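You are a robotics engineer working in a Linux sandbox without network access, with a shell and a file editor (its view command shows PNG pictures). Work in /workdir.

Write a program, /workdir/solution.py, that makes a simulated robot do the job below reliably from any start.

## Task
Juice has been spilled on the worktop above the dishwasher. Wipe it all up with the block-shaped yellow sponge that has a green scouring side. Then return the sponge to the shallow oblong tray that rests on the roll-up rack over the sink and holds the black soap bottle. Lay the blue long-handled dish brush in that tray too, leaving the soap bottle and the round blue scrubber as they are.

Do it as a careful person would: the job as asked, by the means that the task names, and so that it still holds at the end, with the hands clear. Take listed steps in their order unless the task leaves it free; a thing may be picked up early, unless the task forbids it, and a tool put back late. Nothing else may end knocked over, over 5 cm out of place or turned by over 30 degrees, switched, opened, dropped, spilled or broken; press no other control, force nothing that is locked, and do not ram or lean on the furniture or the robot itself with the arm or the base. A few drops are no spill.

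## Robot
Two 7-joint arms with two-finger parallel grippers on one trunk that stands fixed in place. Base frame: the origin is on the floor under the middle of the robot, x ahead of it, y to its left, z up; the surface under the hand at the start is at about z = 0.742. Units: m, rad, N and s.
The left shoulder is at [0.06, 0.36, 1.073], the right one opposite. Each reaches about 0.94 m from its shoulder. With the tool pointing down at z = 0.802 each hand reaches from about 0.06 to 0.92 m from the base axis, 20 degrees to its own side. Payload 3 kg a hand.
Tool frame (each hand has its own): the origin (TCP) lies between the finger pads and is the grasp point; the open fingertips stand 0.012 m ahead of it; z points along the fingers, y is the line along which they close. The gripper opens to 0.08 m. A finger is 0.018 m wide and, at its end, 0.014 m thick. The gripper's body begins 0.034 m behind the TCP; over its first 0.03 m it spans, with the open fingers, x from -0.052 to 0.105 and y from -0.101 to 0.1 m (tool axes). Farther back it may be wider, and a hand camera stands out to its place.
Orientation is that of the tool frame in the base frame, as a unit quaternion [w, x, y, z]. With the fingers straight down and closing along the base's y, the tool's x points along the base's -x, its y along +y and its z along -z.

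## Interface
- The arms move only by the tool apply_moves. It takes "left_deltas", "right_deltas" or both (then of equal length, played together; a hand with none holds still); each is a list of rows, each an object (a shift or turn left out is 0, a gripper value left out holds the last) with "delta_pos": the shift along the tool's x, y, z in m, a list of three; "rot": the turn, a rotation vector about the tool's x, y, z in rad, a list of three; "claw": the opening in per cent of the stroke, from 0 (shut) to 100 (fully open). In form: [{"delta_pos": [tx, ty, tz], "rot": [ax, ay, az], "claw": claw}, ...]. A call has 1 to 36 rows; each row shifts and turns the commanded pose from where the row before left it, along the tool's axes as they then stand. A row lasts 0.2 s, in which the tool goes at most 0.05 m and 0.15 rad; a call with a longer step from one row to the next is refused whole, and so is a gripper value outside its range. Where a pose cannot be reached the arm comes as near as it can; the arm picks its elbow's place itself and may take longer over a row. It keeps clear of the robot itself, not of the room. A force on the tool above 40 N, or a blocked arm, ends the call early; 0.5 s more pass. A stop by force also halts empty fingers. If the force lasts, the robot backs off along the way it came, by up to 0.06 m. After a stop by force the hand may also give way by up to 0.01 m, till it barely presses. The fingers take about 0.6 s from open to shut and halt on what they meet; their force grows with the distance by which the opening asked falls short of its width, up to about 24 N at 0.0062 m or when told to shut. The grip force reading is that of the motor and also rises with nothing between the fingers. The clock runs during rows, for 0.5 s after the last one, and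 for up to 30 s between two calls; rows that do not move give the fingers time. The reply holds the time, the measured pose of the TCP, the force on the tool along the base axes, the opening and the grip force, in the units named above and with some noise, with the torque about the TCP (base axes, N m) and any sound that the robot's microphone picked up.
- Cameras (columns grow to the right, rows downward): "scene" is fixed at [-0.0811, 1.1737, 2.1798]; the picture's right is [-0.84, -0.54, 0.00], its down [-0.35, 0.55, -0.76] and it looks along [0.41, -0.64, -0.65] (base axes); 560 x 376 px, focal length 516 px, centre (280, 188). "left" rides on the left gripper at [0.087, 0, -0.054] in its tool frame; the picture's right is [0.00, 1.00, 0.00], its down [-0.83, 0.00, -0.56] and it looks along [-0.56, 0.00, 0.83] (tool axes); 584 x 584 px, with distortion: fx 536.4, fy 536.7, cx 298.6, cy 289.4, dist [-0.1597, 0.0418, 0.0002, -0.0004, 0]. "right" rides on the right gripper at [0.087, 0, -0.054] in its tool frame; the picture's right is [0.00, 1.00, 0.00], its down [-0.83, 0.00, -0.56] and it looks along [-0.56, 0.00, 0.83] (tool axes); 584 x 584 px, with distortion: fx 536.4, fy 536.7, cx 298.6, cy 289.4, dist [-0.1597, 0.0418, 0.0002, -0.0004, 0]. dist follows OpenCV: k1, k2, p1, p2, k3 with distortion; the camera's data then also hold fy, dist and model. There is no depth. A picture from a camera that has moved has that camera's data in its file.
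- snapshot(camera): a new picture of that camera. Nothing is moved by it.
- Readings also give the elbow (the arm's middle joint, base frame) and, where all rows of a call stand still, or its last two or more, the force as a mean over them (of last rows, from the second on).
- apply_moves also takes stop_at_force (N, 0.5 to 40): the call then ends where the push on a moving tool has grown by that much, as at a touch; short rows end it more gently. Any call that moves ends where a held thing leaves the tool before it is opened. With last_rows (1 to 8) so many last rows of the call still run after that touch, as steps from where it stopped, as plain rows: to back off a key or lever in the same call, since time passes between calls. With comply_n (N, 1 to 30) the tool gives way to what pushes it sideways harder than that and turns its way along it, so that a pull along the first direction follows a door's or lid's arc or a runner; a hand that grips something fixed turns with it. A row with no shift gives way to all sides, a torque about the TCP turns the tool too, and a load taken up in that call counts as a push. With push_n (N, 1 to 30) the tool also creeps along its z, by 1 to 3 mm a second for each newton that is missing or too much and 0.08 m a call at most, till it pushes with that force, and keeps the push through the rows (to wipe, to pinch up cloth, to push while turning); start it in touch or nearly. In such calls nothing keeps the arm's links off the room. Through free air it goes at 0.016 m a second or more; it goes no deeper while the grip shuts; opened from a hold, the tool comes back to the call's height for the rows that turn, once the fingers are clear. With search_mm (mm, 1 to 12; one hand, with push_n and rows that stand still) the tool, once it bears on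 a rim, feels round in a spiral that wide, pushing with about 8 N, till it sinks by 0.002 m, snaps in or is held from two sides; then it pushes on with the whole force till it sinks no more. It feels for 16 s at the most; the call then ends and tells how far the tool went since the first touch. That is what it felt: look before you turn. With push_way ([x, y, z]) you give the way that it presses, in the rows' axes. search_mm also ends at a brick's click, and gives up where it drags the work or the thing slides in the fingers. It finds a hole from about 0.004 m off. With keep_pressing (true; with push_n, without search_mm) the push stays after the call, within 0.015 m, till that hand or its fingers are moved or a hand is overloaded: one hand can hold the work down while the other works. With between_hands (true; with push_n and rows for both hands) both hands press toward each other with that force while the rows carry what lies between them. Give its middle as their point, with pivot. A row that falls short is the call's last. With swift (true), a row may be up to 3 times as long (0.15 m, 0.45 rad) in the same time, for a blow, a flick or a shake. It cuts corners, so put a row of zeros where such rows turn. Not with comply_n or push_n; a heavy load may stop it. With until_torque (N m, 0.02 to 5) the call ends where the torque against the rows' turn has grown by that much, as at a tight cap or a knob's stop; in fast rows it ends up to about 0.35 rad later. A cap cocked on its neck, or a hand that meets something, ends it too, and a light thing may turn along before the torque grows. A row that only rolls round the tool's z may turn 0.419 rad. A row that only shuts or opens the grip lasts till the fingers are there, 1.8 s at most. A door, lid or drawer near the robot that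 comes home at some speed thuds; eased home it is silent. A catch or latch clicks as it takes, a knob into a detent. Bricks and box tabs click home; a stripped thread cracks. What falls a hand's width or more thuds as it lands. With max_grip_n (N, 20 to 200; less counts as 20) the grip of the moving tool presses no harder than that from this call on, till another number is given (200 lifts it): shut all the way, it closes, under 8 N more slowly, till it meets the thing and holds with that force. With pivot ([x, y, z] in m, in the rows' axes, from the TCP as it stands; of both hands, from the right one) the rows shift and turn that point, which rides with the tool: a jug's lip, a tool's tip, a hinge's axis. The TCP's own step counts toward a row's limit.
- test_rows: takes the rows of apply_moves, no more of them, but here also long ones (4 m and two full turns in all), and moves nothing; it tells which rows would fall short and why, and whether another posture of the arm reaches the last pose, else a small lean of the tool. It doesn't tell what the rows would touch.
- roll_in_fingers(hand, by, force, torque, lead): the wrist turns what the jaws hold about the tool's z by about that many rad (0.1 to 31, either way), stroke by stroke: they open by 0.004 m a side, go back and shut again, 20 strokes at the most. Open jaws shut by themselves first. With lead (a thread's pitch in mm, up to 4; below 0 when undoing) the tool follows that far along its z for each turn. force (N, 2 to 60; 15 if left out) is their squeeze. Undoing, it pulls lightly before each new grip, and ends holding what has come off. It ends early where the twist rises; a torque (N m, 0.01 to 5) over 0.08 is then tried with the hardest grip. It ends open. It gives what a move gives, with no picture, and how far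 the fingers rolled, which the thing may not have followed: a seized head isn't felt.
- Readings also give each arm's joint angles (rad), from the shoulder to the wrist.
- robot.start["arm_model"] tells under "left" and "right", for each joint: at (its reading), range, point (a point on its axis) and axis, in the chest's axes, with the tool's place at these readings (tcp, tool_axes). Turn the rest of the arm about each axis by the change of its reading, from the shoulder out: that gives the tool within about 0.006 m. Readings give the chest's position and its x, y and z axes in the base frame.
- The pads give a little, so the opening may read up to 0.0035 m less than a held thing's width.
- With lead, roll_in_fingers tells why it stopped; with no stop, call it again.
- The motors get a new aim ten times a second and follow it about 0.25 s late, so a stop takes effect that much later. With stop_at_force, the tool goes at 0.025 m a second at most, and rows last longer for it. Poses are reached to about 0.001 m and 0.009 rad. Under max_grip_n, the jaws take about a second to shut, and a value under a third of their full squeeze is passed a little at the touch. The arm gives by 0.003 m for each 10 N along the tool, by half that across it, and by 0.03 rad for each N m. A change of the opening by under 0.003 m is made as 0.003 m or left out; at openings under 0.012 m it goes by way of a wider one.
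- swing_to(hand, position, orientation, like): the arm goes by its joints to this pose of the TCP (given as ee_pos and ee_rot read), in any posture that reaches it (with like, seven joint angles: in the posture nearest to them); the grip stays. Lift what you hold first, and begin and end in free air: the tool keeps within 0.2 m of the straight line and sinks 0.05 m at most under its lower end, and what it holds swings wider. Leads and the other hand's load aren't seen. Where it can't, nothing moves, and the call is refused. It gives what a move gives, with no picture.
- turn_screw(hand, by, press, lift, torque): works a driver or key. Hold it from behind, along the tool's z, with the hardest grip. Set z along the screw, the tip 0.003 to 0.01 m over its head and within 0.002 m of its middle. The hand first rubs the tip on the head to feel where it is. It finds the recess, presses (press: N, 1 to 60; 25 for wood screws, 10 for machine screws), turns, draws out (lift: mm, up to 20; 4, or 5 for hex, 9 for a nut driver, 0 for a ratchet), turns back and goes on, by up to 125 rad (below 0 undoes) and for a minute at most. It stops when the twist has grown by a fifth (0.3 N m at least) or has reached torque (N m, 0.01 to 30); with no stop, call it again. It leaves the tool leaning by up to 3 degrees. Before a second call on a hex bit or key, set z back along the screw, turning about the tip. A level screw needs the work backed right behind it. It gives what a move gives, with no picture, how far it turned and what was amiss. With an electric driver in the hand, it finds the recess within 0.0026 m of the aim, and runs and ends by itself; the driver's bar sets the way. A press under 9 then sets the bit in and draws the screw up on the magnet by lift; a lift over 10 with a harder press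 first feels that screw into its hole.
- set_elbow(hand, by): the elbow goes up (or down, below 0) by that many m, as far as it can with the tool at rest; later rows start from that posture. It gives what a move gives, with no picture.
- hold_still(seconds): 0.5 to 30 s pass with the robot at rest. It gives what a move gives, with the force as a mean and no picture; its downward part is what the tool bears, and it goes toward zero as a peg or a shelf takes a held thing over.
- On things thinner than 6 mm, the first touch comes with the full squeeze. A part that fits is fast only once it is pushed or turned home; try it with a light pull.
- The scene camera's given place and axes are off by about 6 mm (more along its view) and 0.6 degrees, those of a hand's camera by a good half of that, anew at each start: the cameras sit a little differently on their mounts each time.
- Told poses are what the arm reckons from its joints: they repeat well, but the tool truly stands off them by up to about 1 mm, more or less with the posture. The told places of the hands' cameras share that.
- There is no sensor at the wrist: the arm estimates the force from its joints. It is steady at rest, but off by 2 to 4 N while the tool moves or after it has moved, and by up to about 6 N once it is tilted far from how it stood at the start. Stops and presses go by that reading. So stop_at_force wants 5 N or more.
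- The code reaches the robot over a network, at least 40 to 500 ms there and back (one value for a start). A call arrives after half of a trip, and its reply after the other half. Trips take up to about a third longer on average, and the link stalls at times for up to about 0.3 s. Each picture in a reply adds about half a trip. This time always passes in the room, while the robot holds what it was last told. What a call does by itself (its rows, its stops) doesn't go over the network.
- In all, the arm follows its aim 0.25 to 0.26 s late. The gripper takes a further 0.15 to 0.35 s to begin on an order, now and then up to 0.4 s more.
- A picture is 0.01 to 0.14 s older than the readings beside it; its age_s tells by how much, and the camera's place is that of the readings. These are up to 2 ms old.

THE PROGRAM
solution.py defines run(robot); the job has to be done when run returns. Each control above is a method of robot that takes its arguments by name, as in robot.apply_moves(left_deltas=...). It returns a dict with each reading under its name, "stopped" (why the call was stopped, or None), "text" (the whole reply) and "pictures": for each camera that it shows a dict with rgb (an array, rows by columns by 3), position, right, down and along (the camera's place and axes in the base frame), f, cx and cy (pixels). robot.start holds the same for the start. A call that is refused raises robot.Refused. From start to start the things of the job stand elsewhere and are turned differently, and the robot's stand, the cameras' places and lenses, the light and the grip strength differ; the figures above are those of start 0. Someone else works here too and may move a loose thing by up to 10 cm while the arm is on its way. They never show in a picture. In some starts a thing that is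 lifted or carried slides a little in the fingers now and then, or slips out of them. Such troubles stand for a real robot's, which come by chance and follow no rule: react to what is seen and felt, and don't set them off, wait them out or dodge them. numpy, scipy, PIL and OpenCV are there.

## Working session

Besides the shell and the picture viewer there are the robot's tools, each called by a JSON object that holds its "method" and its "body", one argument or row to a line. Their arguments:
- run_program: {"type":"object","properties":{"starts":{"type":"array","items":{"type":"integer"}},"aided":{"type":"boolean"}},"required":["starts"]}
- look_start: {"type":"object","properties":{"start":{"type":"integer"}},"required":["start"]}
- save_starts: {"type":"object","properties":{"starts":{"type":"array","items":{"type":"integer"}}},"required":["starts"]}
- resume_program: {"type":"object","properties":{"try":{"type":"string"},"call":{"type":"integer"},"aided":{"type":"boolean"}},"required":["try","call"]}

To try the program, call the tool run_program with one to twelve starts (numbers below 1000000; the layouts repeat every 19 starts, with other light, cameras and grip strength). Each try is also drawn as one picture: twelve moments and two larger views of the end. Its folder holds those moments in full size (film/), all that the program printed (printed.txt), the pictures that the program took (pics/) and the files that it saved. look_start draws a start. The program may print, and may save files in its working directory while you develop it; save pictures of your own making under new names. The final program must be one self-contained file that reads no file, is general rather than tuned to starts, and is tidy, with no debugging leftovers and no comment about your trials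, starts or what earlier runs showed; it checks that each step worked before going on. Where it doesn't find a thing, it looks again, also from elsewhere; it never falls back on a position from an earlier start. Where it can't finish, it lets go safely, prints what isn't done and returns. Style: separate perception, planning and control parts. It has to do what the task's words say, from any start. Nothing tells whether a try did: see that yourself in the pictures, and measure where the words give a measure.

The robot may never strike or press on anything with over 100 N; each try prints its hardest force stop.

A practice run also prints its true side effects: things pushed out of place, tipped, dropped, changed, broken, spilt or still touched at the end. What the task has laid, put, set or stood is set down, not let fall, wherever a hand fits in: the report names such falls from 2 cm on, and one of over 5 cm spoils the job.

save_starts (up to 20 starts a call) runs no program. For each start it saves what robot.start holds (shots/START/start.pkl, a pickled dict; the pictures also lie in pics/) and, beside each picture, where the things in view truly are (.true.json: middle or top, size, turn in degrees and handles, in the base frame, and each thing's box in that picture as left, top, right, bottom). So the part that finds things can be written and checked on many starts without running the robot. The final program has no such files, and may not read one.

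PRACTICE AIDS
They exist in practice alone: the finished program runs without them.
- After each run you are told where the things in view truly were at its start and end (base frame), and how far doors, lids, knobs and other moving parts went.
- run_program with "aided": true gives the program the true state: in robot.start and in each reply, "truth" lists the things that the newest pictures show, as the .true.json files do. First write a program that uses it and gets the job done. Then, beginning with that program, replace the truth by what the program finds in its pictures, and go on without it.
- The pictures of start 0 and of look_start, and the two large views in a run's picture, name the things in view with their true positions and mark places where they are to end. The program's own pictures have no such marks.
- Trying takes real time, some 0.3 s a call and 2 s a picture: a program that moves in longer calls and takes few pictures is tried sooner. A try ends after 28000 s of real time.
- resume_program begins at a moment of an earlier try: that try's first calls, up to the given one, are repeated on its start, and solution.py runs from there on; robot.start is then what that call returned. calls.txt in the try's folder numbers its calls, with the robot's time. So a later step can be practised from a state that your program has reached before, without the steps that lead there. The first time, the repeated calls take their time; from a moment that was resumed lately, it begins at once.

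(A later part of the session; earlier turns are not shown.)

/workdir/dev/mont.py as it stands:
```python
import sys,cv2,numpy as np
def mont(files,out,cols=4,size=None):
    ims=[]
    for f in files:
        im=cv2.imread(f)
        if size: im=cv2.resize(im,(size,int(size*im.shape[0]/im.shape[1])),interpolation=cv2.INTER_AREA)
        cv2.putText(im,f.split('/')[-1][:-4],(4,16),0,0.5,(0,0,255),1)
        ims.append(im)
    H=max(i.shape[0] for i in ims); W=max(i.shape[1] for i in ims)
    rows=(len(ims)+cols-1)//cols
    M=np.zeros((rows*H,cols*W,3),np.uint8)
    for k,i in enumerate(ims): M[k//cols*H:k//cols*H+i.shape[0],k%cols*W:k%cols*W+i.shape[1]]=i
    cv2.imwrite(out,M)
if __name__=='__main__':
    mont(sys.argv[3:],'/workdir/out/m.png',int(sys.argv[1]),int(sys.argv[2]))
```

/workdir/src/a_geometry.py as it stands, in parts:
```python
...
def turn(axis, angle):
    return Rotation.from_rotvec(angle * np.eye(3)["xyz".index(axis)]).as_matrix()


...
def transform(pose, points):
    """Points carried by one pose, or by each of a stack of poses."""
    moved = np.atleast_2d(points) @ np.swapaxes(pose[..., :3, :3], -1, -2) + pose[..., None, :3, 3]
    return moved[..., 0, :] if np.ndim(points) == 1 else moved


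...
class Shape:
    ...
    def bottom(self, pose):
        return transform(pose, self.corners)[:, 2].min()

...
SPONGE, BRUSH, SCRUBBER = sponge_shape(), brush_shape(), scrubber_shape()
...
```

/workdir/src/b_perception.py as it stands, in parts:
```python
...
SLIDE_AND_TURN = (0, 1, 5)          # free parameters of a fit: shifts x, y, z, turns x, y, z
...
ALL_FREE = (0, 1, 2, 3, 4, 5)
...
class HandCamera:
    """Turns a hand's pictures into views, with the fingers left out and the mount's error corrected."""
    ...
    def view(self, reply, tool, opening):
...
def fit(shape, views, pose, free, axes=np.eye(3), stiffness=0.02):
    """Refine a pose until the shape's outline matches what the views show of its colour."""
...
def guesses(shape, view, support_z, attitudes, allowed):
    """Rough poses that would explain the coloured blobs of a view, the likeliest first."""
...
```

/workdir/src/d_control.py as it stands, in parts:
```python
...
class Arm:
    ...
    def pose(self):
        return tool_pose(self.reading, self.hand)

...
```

```bash
cd /workdir; grep -h "measure\|settle\|PLAN\|trying" runs/009_start0/printed.txt | cut -c1-170 | head -90; ls runs/009_start0 | head -30; ls runs/009_start0/*.pkl | wc -l
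```

```text
   6.1   measure scrubber m 0.89 at [ 0.778 -0.139  0.97 ] yaw 146 tilt 3 bottom 0.9278
   6.1   settle scrubber m 0.90 at [ 0.777 -0.139  0.97 ] yaw 132 tilt 0 bottom 0.9301
  21.3   measure dish brush m 0.86 at [0.694 0.304 0.945] yaw 22 tilt 0 bottom 0.9127 ERR [-1.5 -1.  -2.7] yaw 0.8
  21.3   settle dish brush m 0.87 at [0.694 0.304 0.946] yaw 22 tilt 0 bottom 0.9131 ERR [-1.7 -0.9 -2.2] yaw 0.8
  26.4   measure sponge m 0.98 at [0.579 0.35  0.927] yaw 92 tilt 1 bottom 0.9121 ERR [-0.6 -0.3 -2.1] yaw 0.2
  26.4   settle sponge m 0.98 at [0.579 0.35  0.927] yaw 92 tilt 0 bottom 0.9131 ERR [-0.8 -0.3 -1.9] yaw 0.3
  26.4 PLAN sponge left site [0.    0.    0.007] tilt/yaw [0.   0.15 1.61] goal [0.621 0.068 0.927] 0 cost 2.6 strokes 6
  38.9    mv l 1  [0.5817, 0.3493, 0.9349] F [-0.8, 0.2, 1.5] w 0.0357 8.8 stopped in row 1 (left hand): the held thing left the tool; the commanded pose is now the measu
  96.1   measure sponge m 0.98 at [0.621 0.068 0.927] yaw 0 tilt 0 bottom 0.9130 ERR [-1.5  0.7 -1.7] yaw 88.1
  96.1   settle sponge m 0.99 at [0.621 0.068 0.927] yaw 0 tilt 0 bottom 0.9130 ERR [-1.3  0.6 -2. ] yaw 88.1
 100.7 PLAN sponge right site [0.    0.    0.007] tilt/yaw [0.    0.    0.001] goal [ 0.643 -0.132  0.944] 1 cost 1.3 strokes 0
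 115.2    mv r 1  [0.6207, 0.0654, 0.9348] F [-0.2, -1.4, 1.1] w 0.0357 8.5 stopped in row 1 (right hand): the held thing left the tool; the commanded pose is now the mea
 135.3   measure sponge m 0.97 at [ 0.642 -0.132  0.945] yaw 1 tilt 3 bottom 0.9281 ERR [-1.6 -0.7 -0.9] yaw 89.1
 135.3   settle sponge m 0.97 at [ 0.643 -0.131  0.944] yaw 1 tilt 0 bottom 0.9300 ERR [-1.2 -0.3 -2. ] yaw 89.3
 135.3 PLAN dish brush left site [0.045 0.    0.052] tilt/yaw [-0.   -0.45  0.38] goal [ 0.621 -0.201  0.93 ] -5 cost 2.5 strokes 0
 151.5    mv l 3  [0.7298, 0.32, 1.012] F [0.0, 0.3, 1.1] w 0.0 18.9 stopped in row 3 (left hand): the held thing left the tool; the commanded pose is now the measured on
trying again: the left arm was stopped (stopped in row 3 (left hand): the held thing left the tool; the commanded pose is now the measured one)
 161.6   measure dish brush m 0.87 at [0.744 0.351 0.947] yaw 38 tilt 1 bottom 0.9109 ERR [-2.9 -1.9 -2.7] yaw -1.3
 165.7   measure dish brush m 0.86 at [0.745 0.35  0.946] yaw 38 tilt 2 bottom 0.9127 ERR [-1.8 -2.  -2.6] yaw -0.5
 165.7   settle dish brush m 0.87 at [0.745 0.35  0.946] yaw 38 tilt 0 bottom 0.9130 ERR [-2.4 -1.8 -2.3] yaw -0.6
 172.1   measure sponge m 0.95 at [ 0.644 -0.131  0.944] yaw 3 tilt 1 bottom 0.9291 ERR [-0.1  0.3 -1.7] yaw -89.4
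 172.1   settle sponge m 0.95 at [ 0.644 -0.131  0.944] yaw 2 tilt 0 bottom 0.9300 ERR [ 0.   0.3 -2. ] yaw -89.7
 172.1 PLAN dish brush left site [0.045 0.    0.052] tilt/yaw [-0.   -0.45  0.67] goal [ 0.621 -0.201  0.93 ] -5 cost 2.5 strokes 0
trying again: the dish brush keeps sliding in the fingers
 229.6   measure dish brush m 0.88 at [0.626 0.073 0.947] yaw -1 tilt 2 bottom 0.9134 ERR [-1.8  1.2 -1.6] yaw -0.6
 229.6   settle dish brush m 0.87 at [0.627 0.072 0.946] yaw -0 tilt 0 bottom 0.9130 ERR [-1.3  0.6 -2.3] yaw -0.1
 234.6   measure sponge m 0.95 at [ 0.644 -0.131  0.944] yaw 3 tilt 1 bottom 0.9281 ERR [ 0.2 -0.  -2.5] yaw -89.3
 234.6   settle sponge m 0.95 at [ 0.644 -0.131  0.944] yaw 2 tilt 0 bottom 0.9300 ERR [ 0.1  0.2 -2. ] yaw -89.7
 234.6 PLAN dish brush right site [0.045 0.    0.052] tilt/yaw [-0.    -0.15  -0.001] goal [ 0.618 -0.202  0.93 ] -3 cost 1.6 strokes 0
 253.5    mv r 4  [0.6693, 0.071, 1.0233] F [-0.3, -0.1, 0.4] w 0.0 19.0 stopped in row 4 (right hand): the held thing left the tool; the commanded pose is now the measur
trying again: the right arm was stopped (stopped in row 4 (right hand): the held thing left the tool; the commanded pose is now the measured one)
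 263.6   measure dish brush m 0.86 at [0.641 0.075 0.946] yaw -5 tilt 2 bottom 0.9123 ERR [-3.   1.3 -2.6] yaw -0.5
 263.6   settle dish brush m 0.87 at [0.641 0.075 0.946] yaw -5 tilt 0 bottom 0.9130 ERR [-2.8  0.5 -2.3] yaw -0.6
 270.1   measure sponge m 0.96 at [ 0.642 -0.132  0.945] yaw 1 tilt 3 bottom 0.9278 ERR [-1.5 -0.6 -1.1] yaw 89.1
 270.1   settle sponge m 0.96 at [ 0.643 -0.131  0.944] yaw 1 tilt 0 bottom 0.9300 ERR [-1.2 -0.4 -2. ] yaw 89.3
 270.1 PLAN dish brush right site [0.045 0.    0.052] tilt/yaw [ 0.    -0.15  -0.081] goal [ 0.618 -0.202  0.93 ] -3 cost 1.6 strokes 0
trying again: the dish brush keeps sliding in the fingers
 321.9   measure dish brush m 0.87 at [0.464 0.065 0.947] yaw 2 tilt 2 bottom 0.9130 ERR [-2.7 -1.6 -1.6] yaw 0.8
 321.9   settle dish brush m 0.87 at [0.465 0.066 0.946] yaw 2 tilt 0 bottom 0.9130 ERR [-2.5 -1.1 -2.3] yaw 0.6
 326.8   measure sponge m 0.97 at [ 0.642 -0.132  0.945] yaw 1 tilt 3 bottom 0.9281 ERR [-1.6 -0.7 -0.9] yaw 89.2
 326.8   settle sponge m 0.96 at [ 0.643 -0.131  0.944] yaw 1 tilt 0 bottom 0.9300 ERR [-1.1 -0.4 -2. ] yaw 89.3
 326.8 PLAN dish brush right site [0.045 0.    0.052] tilt/yaw [0.    0.    0.029] goal [ 0.618 -0.202  0.93 ] -1 cost 1.5 strokes 0
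 340.1    mv r 4  [0.5043, 0.0667, 1.0245] F [-0.6, -1.9, -0.1] w 0.0 18.9 stopped in row 4 (right hand): the held thing left the tool; the commanded pose is now the meas
trying again: the right arm was stopped (stopped in row 4 (right hand): the held thing left the tool; the commanded pose is now the measured one)
 350.1   measure dish brush m 0.82 at [0.513 0.209 0.949] yaw 167 tilt 3 bottom 0.9169 ERR [-152.2   51.4   12.3] yaw 6.2
 358.1   measure dish brush m 0.89 at [0.513 0.203 0.937] yaw -26 tilt 92 bottom 0.9094 ERR [-0.8  0.9 -2.8] yaw -6.5
 363.4   measure dish brush m 0.88 at [0.511 0.203 0.939] yaw -26 tilt 94 bottom 0.9125 ERR [-2.3  1.2 -0.7] yaw -6.5
 363.4   settle dish brush m 0.88 at [0.511 0.203 0.939] yaw -26 tilt 94 bottom 0.9125 ERR [-2.3  1.2 -0.7] yaw -6.5
 369.0   measure sponge m 0.95 at [ 0.644 -0.131  0.944] yaw 3 tilt 1 bottom 0.9289 ERR [-0.3  0.1 -2.1] yaw -89.4
 369.0   settle sponge m 0.95 at [ 0.644 -0.131  0.944] yaw 2 tilt 0 bottom 0.9300 ERR [-0.2  0.2 -2. ] yaw -89.7
 369.0 PLAN sponge left site [0.    0.    0.007] tilt/yaw [-0.   -0.15  0.04] goal [0.741 0.308 0.927] 0 cost 3.6 strokes 0
 382.8    mv l 1  [0.6448, -0.1298, 0.9522] F [-0.2, -0.8, 2.2] w 0.0357 9.5 stopped in row 1 (left hand): the held thing left the tool; the commanded pose is now the mea
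 384.2    mv l 3  [0.6445, -0.1296, 0.9809] F [-1.1, -0.2, -0.1] w 0.0431 6.4 stopped in row 3 (left hand): the held thing left the tool; the commanded pose is now the me
trying again: the left arm was stopped (stopped in row 3 (left hand): the held thing left the tool; the commanded pose is now the measured one)
 404.4   measure dish brush m 0.88 at [0.511 0.202 0.939] yaw -25 tilt 94 bottom 0.9128 ERR [-2.3  0.9 -0.4] yaw -6.5
 404.4   settle dish brush m 0.88 at [0.511 0.202 0.939] yaw -25 tilt 94 bottom 0.9128 ERR [-2.3  0.9 -0.4] yaw -6.5
 410.4   measure sponge m 0.98 at [0.77  0.038 0.927] yaw 1 tilt 1 bottom 0.9119 ERR [-0.9  0.9 -2.3] yaw 89.0
 410.4   settle sponge m 0.98 at [0.77  0.038 0.927] yaw 1 tilt 0 bottom 0.9130 ERR [-1.  1. -2.] yaw 88.8
 410.4 PLAN sponge left site [0.    0.    0.007] tilt/yaw [-0.    -0.15   0.015] goal [0.741 0.308 0.927] 0 cost 3.1 strokes 0
 423.5    mv l 1  [0.7712, 0.0381, 0.9343] F [-1.0, 0.6, 0.8] w 0.0413 7.0 stopped in row 1 (left hand): the held thing left the tool; the commanded pose is now the measu
 449.0   measure sponge m 0.99 at [0.739 0.307 0.927] yaw 1 tilt 1 bottom 0.9116 ERR [-1.1  0.2 -2.3] yaw 88.9
 449.0   settle sponge m 0.98 at [0.739 0.307 0.927] yaw 1 tilt 0 bottom 0.9130 ERR [-1.1  0.3 -2. ] yaw 88.8
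 449.0 PLAN sponge left site [0.    0.    0.007] tilt/yaw [0.    0.    0.014] goal [0.741 0.308 0.927] 0 cost 2.2 strokes 0
 480.8   measure sponge m 0.99 at [0.74  0.308 0.926] yaw -0 tilt 1 bottom 0.9114 ERR [-0.7  0.7 -2.5] yaw 87.7
 480.8   settle sponge m 0.98 at [0.74  0.308 0.927] yaw -0 tilt 0 bottom 0.9130 ERR [-0.9  0.7 -2. ] yaw 87.7
 480.8 PLAN sponge left site [0.    0.    0.007] tilt/yaw [ 0.     0.    -0.006] goal [0.741 0.308 0.927] 0 cost 2.2 strokes 0
 512.4   measure sponge m 0.98 at [0.74  0.308 0.926] yaw 0 tilt 1 bottom 0.9108 ERR [-0.8  0.6 -3. ] yaw 88.3
 512.4   settle sponge m 0.98 at [0.74  0.308 0.927] yaw 0 tilt 0 bottom 0.9130 ERR [-1.2  0.6 -2. ] yaw 88.3
 512.4 PLAN sponge left site [0.    0.    0.007] tilt/yaw [0.    0.    0.005] goal [0.741 0.308 0.927] 0 cost 2.2 strokes 0
 525.7    mv l 1  [0.7407, 0.3079, 0.9342] F [-0.8, 0.7, 2.2] w 0.0439 5.8 stopped in row 1 (left hand): the held thing left the tool; the commanded pose is now the measu
 527.1    mv l 3  [0.7405, 0.308, 0.9635] F [-0.2, -0.7, 0.4] w 0.0426 6.7 stopped in row 3 (left hand): the held thing left the tool; the commanded pose is now the measu
trying again: the left arm was stopped (stopped in row 3 (left hand): the held thing left the tool; the commanded pose is now the measured one)
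 544.6   measure dish brush m 0.84 at [0.513 0.203 0.932] yaw -26 tilt 78 bottom 0.8975 ERR [-0.5  1.1 -4.4] yaw -6.5
 544.6   settle dish brush m 0.84 at [0.513 0.203 0.932] yaw -26 tilt 78 bottom 0.8975 ERR [-0.5  1.1 -4.4] yaw -6.5
 550.4   measure sponge m 0.98 at [0.74  0.307 0.927] yaw 0 tilt 1 bottom 0.9118 ERR [-1.2  0.2 -2.3] yaw 88.0
 550.4   settle sponge m 0.98 at [0.74  0.307 0.927] yaw 0 tilt 0 bottom 0.9130 ERR [-1.3  0.2 -2. ] yaw 88.0
 550.4 PLAN sponge left site [0.    0.    0.007] tilt/yaw [0. 0. 0.] goal [0.741 0.308 0.927] 0 cost 2.2 strokes 0
 581.6   measure sponge m 0.98 at [0.741 0.308 0.926] yaw 0 tilt 1 bottom 0.9109 ERR [-1.1 -0.1 -2.8] yaw 88.4
 581.6   settle sponge m 0.98 at [0.741 0.308 0.927] yaw 0 tilt 0 bottom 0.9130 ERR [-1.4 -0.1 -2. ] yaw 88.4
 581.6 PLAN sponge left site [0.    0.    0.007] tilt/yaw [0.    0.    0.007] goal [0.741 0.308 0.927] 0 cost 2.2 strokes 0
 594.9    mv l 1  [0.742, 0.3092, 0.9349] F [-1.1, 0.6, 1.0] w 0.0357 9.1 stopped in row 1 (left hand): the held thing left the tool; the commanded pose is now the measur
 613.8   measure sponge m 0.98 at [0.74  0.307 0.926] yaw 0 tilt 1 bottom 0.9108 ERR [-1.1  0.1 -3.1] yaw 88.3
 613.8   settle sponge m 0.98 at [0.739 0.307 0.927] yaw 0 tilt 0 bottom 0.9130 ERR [-1.6  0.1 -2. ] yaw 88.2
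calls.txt
film
film.png
pics
printed.txt
solution.py
v01.pkl
v02.pkl
v03.pkl
v04.pkl
v05.pkl
v06.pkl
v07.pkl
v08.pkl
v09.pkl
v10.pkl
v100.pkl
v101.pkl
v102.pkl
v103.pkl
v104.pkl
v105.pkl
v106.pkl
v107.pkl
v108.pkl
v109.pkl
v11.pkl
v110.pkl
v111.pkl
v112.pkl
171
```

```bash
cd /workdir; cat > dev/t_att.py <<'E'
import sys,pickle
exec(open('src/a_geometry.py').read()+open('src/b_perception.py').read())
np.set_printoptions(precision=3,suppress=True)
h=ConvexHull(BRUSH.corners)
for com in ((0.03,0,0.035),(0.05,0,0.035)):
  print('com',com); com=np.array(com); seen=set()
  for s,e in zip(h.simplices,h.equations):
    n=e[:3]; p=com-(com@n+e[3])*n; A=BRUSH.corners[s]
    w=np.linalg.lstsq(np.vstack([A.T,np.ones(3)]),np.append(p,1),rcond=None)[0]
    if w.min()>-0.02:
        up=-n; pitch=-np.arcsin(up[0]); roll=np.arctan2(up[1],up[2]); print(' roll %.2f pitch %.2f h %.4f'%(roll,pitch,-(com@n+e[3])),w)
def load(run,n):
    pic,tool,op,errs,hand,tr=pickle.load(open(f'runs/{run}/v{n:02d}.pkl','rb')); c=HandCamera(hand); c.errors=list(errs)
    return c.view({'pictures':{hand:pic}},tool,op),tool,op,tr
import re
L=open('runs/009_start0/printed.txt').read().split('\n')
last=[]
for l in L:
    m=re.search(r'look . v(\d+)',l)
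    if m: last=(last+[int(m[1])])[-2:]
    if 'measure dish' in l and float(l.split()[0])>345:
        print(l[:140],last)
        vs=[load('009_start0',n)[0] for n in last]
        for att in ([turn("y", 0.12) @ turn("x", s*1.63) for s in (-1,1)]+[np.eye(3)]):
            g=[p for v in vs for p in guesses(BRUSH,v,0.913,[att],lambda p:p[1]>0)[:1]]
            for p in g:
                f=fit(BRUSH,vs,p,SLIDE_AND_TURN); a=fit(BRUSH,vs,f.pose,ALL_FREE); up=a.pose[2,:3]
                print('    flat %.2f free %.2f roll %.2f pitch %.2f bottom %.4f'%(f.match,a.match,np.arctan2(up[1],up[2]),-np.arcsin(up[0]),BRUSH.bottom(a.pose)),transform(f.pose,BRUSH.core),transform(a.pose,BRUSH.core))
print(load('009_start0',last[0])[3])
E
time python3 dev/t_att.py
```

```text
com (0.03, 0, 0.035)
 roll -1.68 pitch 0.13 h 0.0213 [0.67  0.171 0.158]
 roll 1.68 pitch 0.13 h 0.0213 [0.171 0.67  0.158]
 roll 0.02 pitch 0.00 h 0.0347 [0.931 0.06  0.009]
 roll 2.63 pitch 0.10 h 0.0232 [0.547 0.37  0.083]
 roll 2.75 pitch 0.09 h 0.0231 [ 0.636  0.383 -0.019]
 roll 2.81 pitch 0.08 h 0.0231 [0.535 0.35  0.115]
 roll 2.26 pitch 0.17 h 0.0236 [0.227 0.052 0.721]
 roll -0.02 pitch 0.00 h 0.0347 [0.06  0.931 0.009]
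 roll -2.81 pitch 0.08 h 0.0231 [0.535 0.35  0.115]
 roll -2.63 pitch 0.10 h 0.0232 [0.37  0.547 0.083]
 roll -2.75 pitch 0.09 h 0.0231 [-0.019  0.636  0.383]
 roll -2.26 pitch 0.17 h 0.0236 [0.052 0.721 0.227]
 roll 0.00 pitch -0.09 h 0.0346 [ 0.493 -0.017  0.524]
 roll 0.00 pitch -0.09 h 0.0346 [0.476 0.048 0.476]
com (0.05, 0, 0.035)
 roll -1.68 pitch 0.13 h 0.0188 [0.642 0.286 0.072]
 roll -1.94 pitch 0.18 h 0.0191 [0.274 0.707 0.019]
 roll -1.92 pitch 0.17 h 0.0191 [0.265 0.713 0.022]
 roll 1.68 pitch 0.13 h 0.0188 [0.286 0.642 0.072]
 roll 0.02 pitch 0.00 h 0.0346 [0.804 0.06  0.136]
 roll 2.63 pitch 0.10 h 0.0212 [0.105 0.639 0.256]
 roll -0.02 pitch 0.00 h 0.0346 [0.06  0.804 0.136]
 roll 1.92 pitch 0.17 h 0.0191 [0.265 0.022 0.713]
 roll 1.94 pitch 0.18 h 0.0191 [0.274 0.019 0.707]
 roll -2.63 pitch 0.10 h 0.0212 [0.639 0.105 0.256]
 350.1   measure dish brush m 0.82 at [0.513 0.209 0.949] yaw 167 tilt 3 bottom 0.9169 ERR [-152.2   51.4   12.3] yaw 6.2 [100, 101]
    flat 0.67 free 0.78 roll -1.92 pitch -0.58 bottom 0.9114 [0.51  0.201 0.94 ] [0.512 0.201 0.938]
    flat 0.59 free 0.66 roll -1.58 pitch 0.36 bottom 0.8682 [0.514 0.194 0.94 ] [0.511 0.199 0.936]
    flat 0.88 free 0.88 roll 1.62 pitch 0.12 bottom 0.9123 [0.511 0.201 0.94 ] [0.511 0.202 0.939]
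    flat 0.88 free 0.88 roll 1.62 pitch 0.12 bottom 0.9123 [0.511 0.201 0.94 ] [0.511 0.202 0.939]
    flat 0.81 free 0.82 roll 0.02 pitch -0.02 bottom 0.9166 [0.515 0.212 0.946] [0.513 0.209 0.949]
    flat 0.80 free 0.80 roll -0.07 pitch 0.00 bottom 0.9146 [0.515 0.212 0.946] [0.514 0.21  0.948]
 358.1   measure dish brush m 0.89 at [0.513 0.203 0.937] yaw -26 tilt 92 bottom 0.9094 ERR [-0.8  0.9 -2.8] yaw -6.5 [102, 103]
    flat 0.59 free 0.62 roll -1.89 pitch 0.25 bottom 0.8994 [0.51  0.214 0.94 ] [0.51  0.212 0.94 ]
    flat 0.61 free 0.61 roll -2.07 pitch 0.09 bottom 0.9037 [0.515 0.211 0.94 ] [0.517 0.21  0.933]
    flat 0.87 free 0.89 roll 1.61 pitch 0.11 bottom 0.9094 [0.511 0.203 0.94 ] [0.513 0.203 0.937]
    flat 0.87 free 0.89 roll 1.61 pitch 0.11 bottom 0.9094 [0.511 0.203 0.94 ] [0.513 0.203 0.937]
    flat 0.55 free 0.52 roll -0.49 pitch -0.82 bottom 0.9109 [0.52  0.209 0.946] [0.5   0.211 0.953]
    flat 0.55 free 0.89 roll 1.61 pitch 0.11 bottom 0.9094 [0.511 0.211 0.946] [0.513 0.203 0.937]
 363.4   measure dish brush m 0.88 at [0.511 0.203 0.939] yaw -26 tilt 94 bottom 0.9125 ERR [-2.3  1.2 -0.7] yaw -6.5 [104, 105]
    flat 0.57 free 0.59 roll -2.04 pitch 0.29 bottom 0.8994 [0.516 0.212 0.94 ] [0.511 0.211 0.945]
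    flat 0.57 free 0.59 roll -2.05 pitch 0.26 bottom 0.9040 [0.517 0.212 0.94 ] [0.511 0.211 0.945]
    flat 0.88 free 0.88 roll 1.64 pitch 0.11 bottom 0.9124 [0.511 0.203 0.94 ] [0.511 0.203 0.939]
    flat 0.88 free 0.88 roll 1.64 pitch 0.11 bottom 0.9124 [0.511 0.203 0.94 ] [0.511 0.203 0.939]
    flat 0.51 free 0.88 roll 1.64 pitch 0.11 bottom 0.9125 [0.51  0.206 0.946] [0.511 0.203 0.939]
    flat 0.55 free 0.60 roll -0.18 pitch 0.16 bottom 0.8927 [0.512 0.211 0.946] [0.509 0.209 0.953]
 404.4   measure dish brush m 0.88 at [0.511 0.202 0.939] yaw -25 tilt 94 bottom 0.9128 ERR [-2.3  0.9 -0.4] yaw -6.5 [112, 113]
    flat 0.57 free 0.60 roll -2.23 pitch 0.32 bottom 0.8936 [0.515 0.213 0.94 ] [0.512 0.214 0.942]
    flat 0.57 free 0.60 roll -2.16 pitch 0.31 bottom 0.8965 [0.515 0.213 0.94 ] [0.511 0.213 0.943]
    flat 0.88 free 0.88 roll 1.63 pitch 0.12 bottom 0.9128 [0.511 0.203 0.94 ] [0.511 0.202 0.939]
    flat 0.88 free 0.88 roll 1.63 pitch 0.12 bottom 0.9128 [0.511 0.203 0.94 ] [0.511 0.202 0.939]
    flat 0.56 free 0.60 roll -0.18 pitch 0.18 bottom 0.8902 [0.514 0.209 0.946] [0.509 0.209 0.953]
    flat 0.52 free 0.88 roll 1.63 pitch 0.12 bottom 0.9128 [0.512 0.21  0.946] [0.511 0.202 0.939]
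 544.6   measure dish brush m 0.84 at [0.513 0.203 0.932] yaw -26 tilt 78 bottom 0.8975 ERR [-0.5  1.1 -4.4] yaw -6.5 [150, 151]
    flat 0.55 free 0.88 roll 1.64 pitch 0.12 bottom 0.9125 [0.517 0.209 0.94 ] [0.512 0.203 0.939]
    flat 0.55 free 0.88 roll 1.64 pitch 0.12 bottom 0.9126 [0.517 0.209 0.94 ] [0.512 0.203 0.939]
    flat 0.88 free 0.88 roll 1.63 pitch 0.11 bottom 0.9117 [0.512 0.203 0.94 ] [0.512 0.203 0.939]
    flat 0.88 free 0.88 roll 1.63 pitch 0.11 bottom 0.9117 [0.512 0.203 0.94 ] [0.512 0.203 0.939]
    flat 0.57 free 0.61 roll -0.17 pitch 0.18 bottom 0.8900 [0.517 0.207 0.946] [0.509 0.209 0.954]
    flat 0.53 free 0.84 roll 1.36 pitch 0.05 bottom 0.8975 [0.514 0.208 0.946] [0.513 0.203 0.932]
[{'name': 'sponge', 'centre': [0.741, 0.307, 0.929], 'corners': [[0.792, 0.278, 0.939], [0.792, 0.336, 0.939], [0.69, 0.336, 0.939], [0.69, 0.278, 0.939]], 'top_z': 0.943}, {'name': 'dish brush', 'centre': [0.588, 0.175, 0.931], 'size': [0.216, 0.054, 0.064], 'yaw': 161.0, 'tilt': 94, 'foot_top_z': [0.892, 0.97]}, {'name': 'paper towel roll', 'centre': [0.866, 0.562, 1.062], 'size': [0.147, 0.143, 0.281], 'yaw': -90.0, 'tilt': 0, 'foot_top_z': [0.922, 1.203]}, {'name': 'paper towel holder', 'centre': [0.866, 0.562, 1.078], 'size': [0.165, 0.165, 0.328], 'yaw': -90.0, 'tilt': 0, 'foot_top_z': [0.914, 1.242]}, {'name': 'rack rod', 'centre': [0.703, -0.046, 0.925], 'moves': 'turns', 'axis': [1.0, 0.0, 0.0], 'pivot': [0.703, -0.054, 0.925], 'now': -0.0, 'shut_open': [0.0, 42.0]}, {'name': 'rack rod', 'centre': [0.703, -0.061, 0.925], 'moves': 'turns', 'axis': [1.0, 0.0, 0.0], 'pivot': [0.703, -0.069, 0.925], 'now': 0.0, 'shut_open': [0.0, 42.0]}, {'name': 'rack rod', 'centre': [0.703, -0.077, 0.925], 'moves': 'turns', 'axis': [1.0, 0.0, 0.0], 'pivot': [0.703, -0.084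, 0.925], 'now': -0.0, 'shut_open': [0.0, 42.0]}, {'name': 'rack rod', 'centre': [0.703, -0.092, 0.925], 'moves': 'turns', 'axis': [1.0, 0.0, 0.0], 'pivot': [0.703, -0.099, 0.925], 'now': -0.0, 'shut_open': [0.0, 42.0]}, {'name': 'rack rod', 'centre': [0.703, -0.107, 0.925], 'moves': 'turns', 'axis': [1.0, 0.0, 0.0], 'pivot': [0.703, -0.114, 0.925], 'now': 0.0, 'shut_open': [0.0, 42.0]}, {'name': 'tap spout', 'centre': [0.863, -0.456, 1.251], 'handles': [[0.812, -0.456, 1.326]], 'moves': 'turns', 'axis': [0.0, 0.0, 1.0], 'pivot': [0.928, -0.456, 1.062], 'now': 0.0, 'shut_open': [0.0, 35.0]}]
real	0m15.320s
user	0m14.840s
sys	0m0.389s
```

```bash
cd /workdir; grep -n "look" runs/009_start0/printed.txt | awk '{print $2,$4,$5}' | tr '\n' ';' | cut -c1-1500; cat > dev/dump.py <<'E'
import sys,pickle,cv2
sys.path.insert(0,'dev')
from mont import mont
run=sys.argv[1]; cols=int(sys.argv[2]); size=int(sys.argv[3]); fs=[]
for n in sys.argv[4:]:
    pic=pickle.load(open(f'runs/{run}/v{int(n):02d}.pkl','rb'))[0]; f=f'out/v{int(n):02d}.png'; cv2.imwrite(f,pic['rgb'][...,::-1]); fs.append(f)
mont(fs,'out/m.png',cols,size)
E
python3 dev/dump.py 009_start0 3 440 6 22 23 58 59 61
```

```text
0.0 l v01;0.0 r v02;3.8 r v03;6.1 r v04;13.3 l v05;15.6 l v06;19.0 l v07;21.3 l v08;24.1 l v09;26.4 l v10;32.4 l v11;34.5 l v12;37.1 l v13;40.2 l v14;41.8 l v15;47.4 l v16;48.8 l v17;50.1 l v18;51.5 l v19;75.6 l v20;77.2 l v21;78.6 l v22;80.7 l v23;82.0 l v24;93.8 l v25;96.1 l v26;98.4 l v27;100.7 l v28;108.4 r v29;110.6 r v30;113.2 r v31;116.5 r v32;118.1 r v33;120.9 r v34;122.2 r v35;133.1 r v36;135.3 r v37;142.4 l v38;144.6 l v39;147.1 l v40;149.9 l v41;159.3 l v42;161.6 l v43;163.7 l v44;165.7 l v45;169.9 l v46;172.1 l v47;178.2 l v48;180.3 l v49;182.8 l v50;185.8 l v51;187.7 l v52;189.5 l v53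;195.5 l v54;196.9 l v55;198.3 l v56;199.7 l v57;201.1 l v58;202.4 l v59;203.8 l v60;205.2 l v61;207.4 l v62;208.8 l v63;227.4 l v64;229.6 l v65;232.4 l v66;234.6 l v67;244.2 r v68;246.3 r v69;248.9 r v70;251.7 r v71;261.3 r v72;263.6 r v73;267.1 r v74;270.1 r v75;274.4 r v76;276.6 r v77;279.1 r v78;281.9 r v79;283.9 r v80;285.5 r v81;287.1 r v82;288.5 r v83;290.0 r v84;291.6 r v85;293.2 r v86;294.7 r v87;296.5 r v88;298.0 r v89;301.6 r v90;303.1 r v91;319.7 r v92;321.9 r v93;324.5 r v94;326.8 r v95;330.6 r v96;332.8 r v97;335.4 r v98;338.4 r v99;347.9 r v100;350.1 r v101;355.9 l v102;358.1 l v103;361.1 l v104;363.4 l v105;366.7 l v106;369.0 l v107;375.5 l v108;377.6 l v109;380.1 l v110;382.8 l v111;402.1 l v112;404.4 l v113;408.1 l v114;410.4 l v115;416.8 l v116;418.9 l v117;421.5 l v118;424.9 l v119;426.4 l v120;429.8 l v121;431.1 l v122;432.5 l v123;433.9 l v124;435.2 l v125;446.7
```

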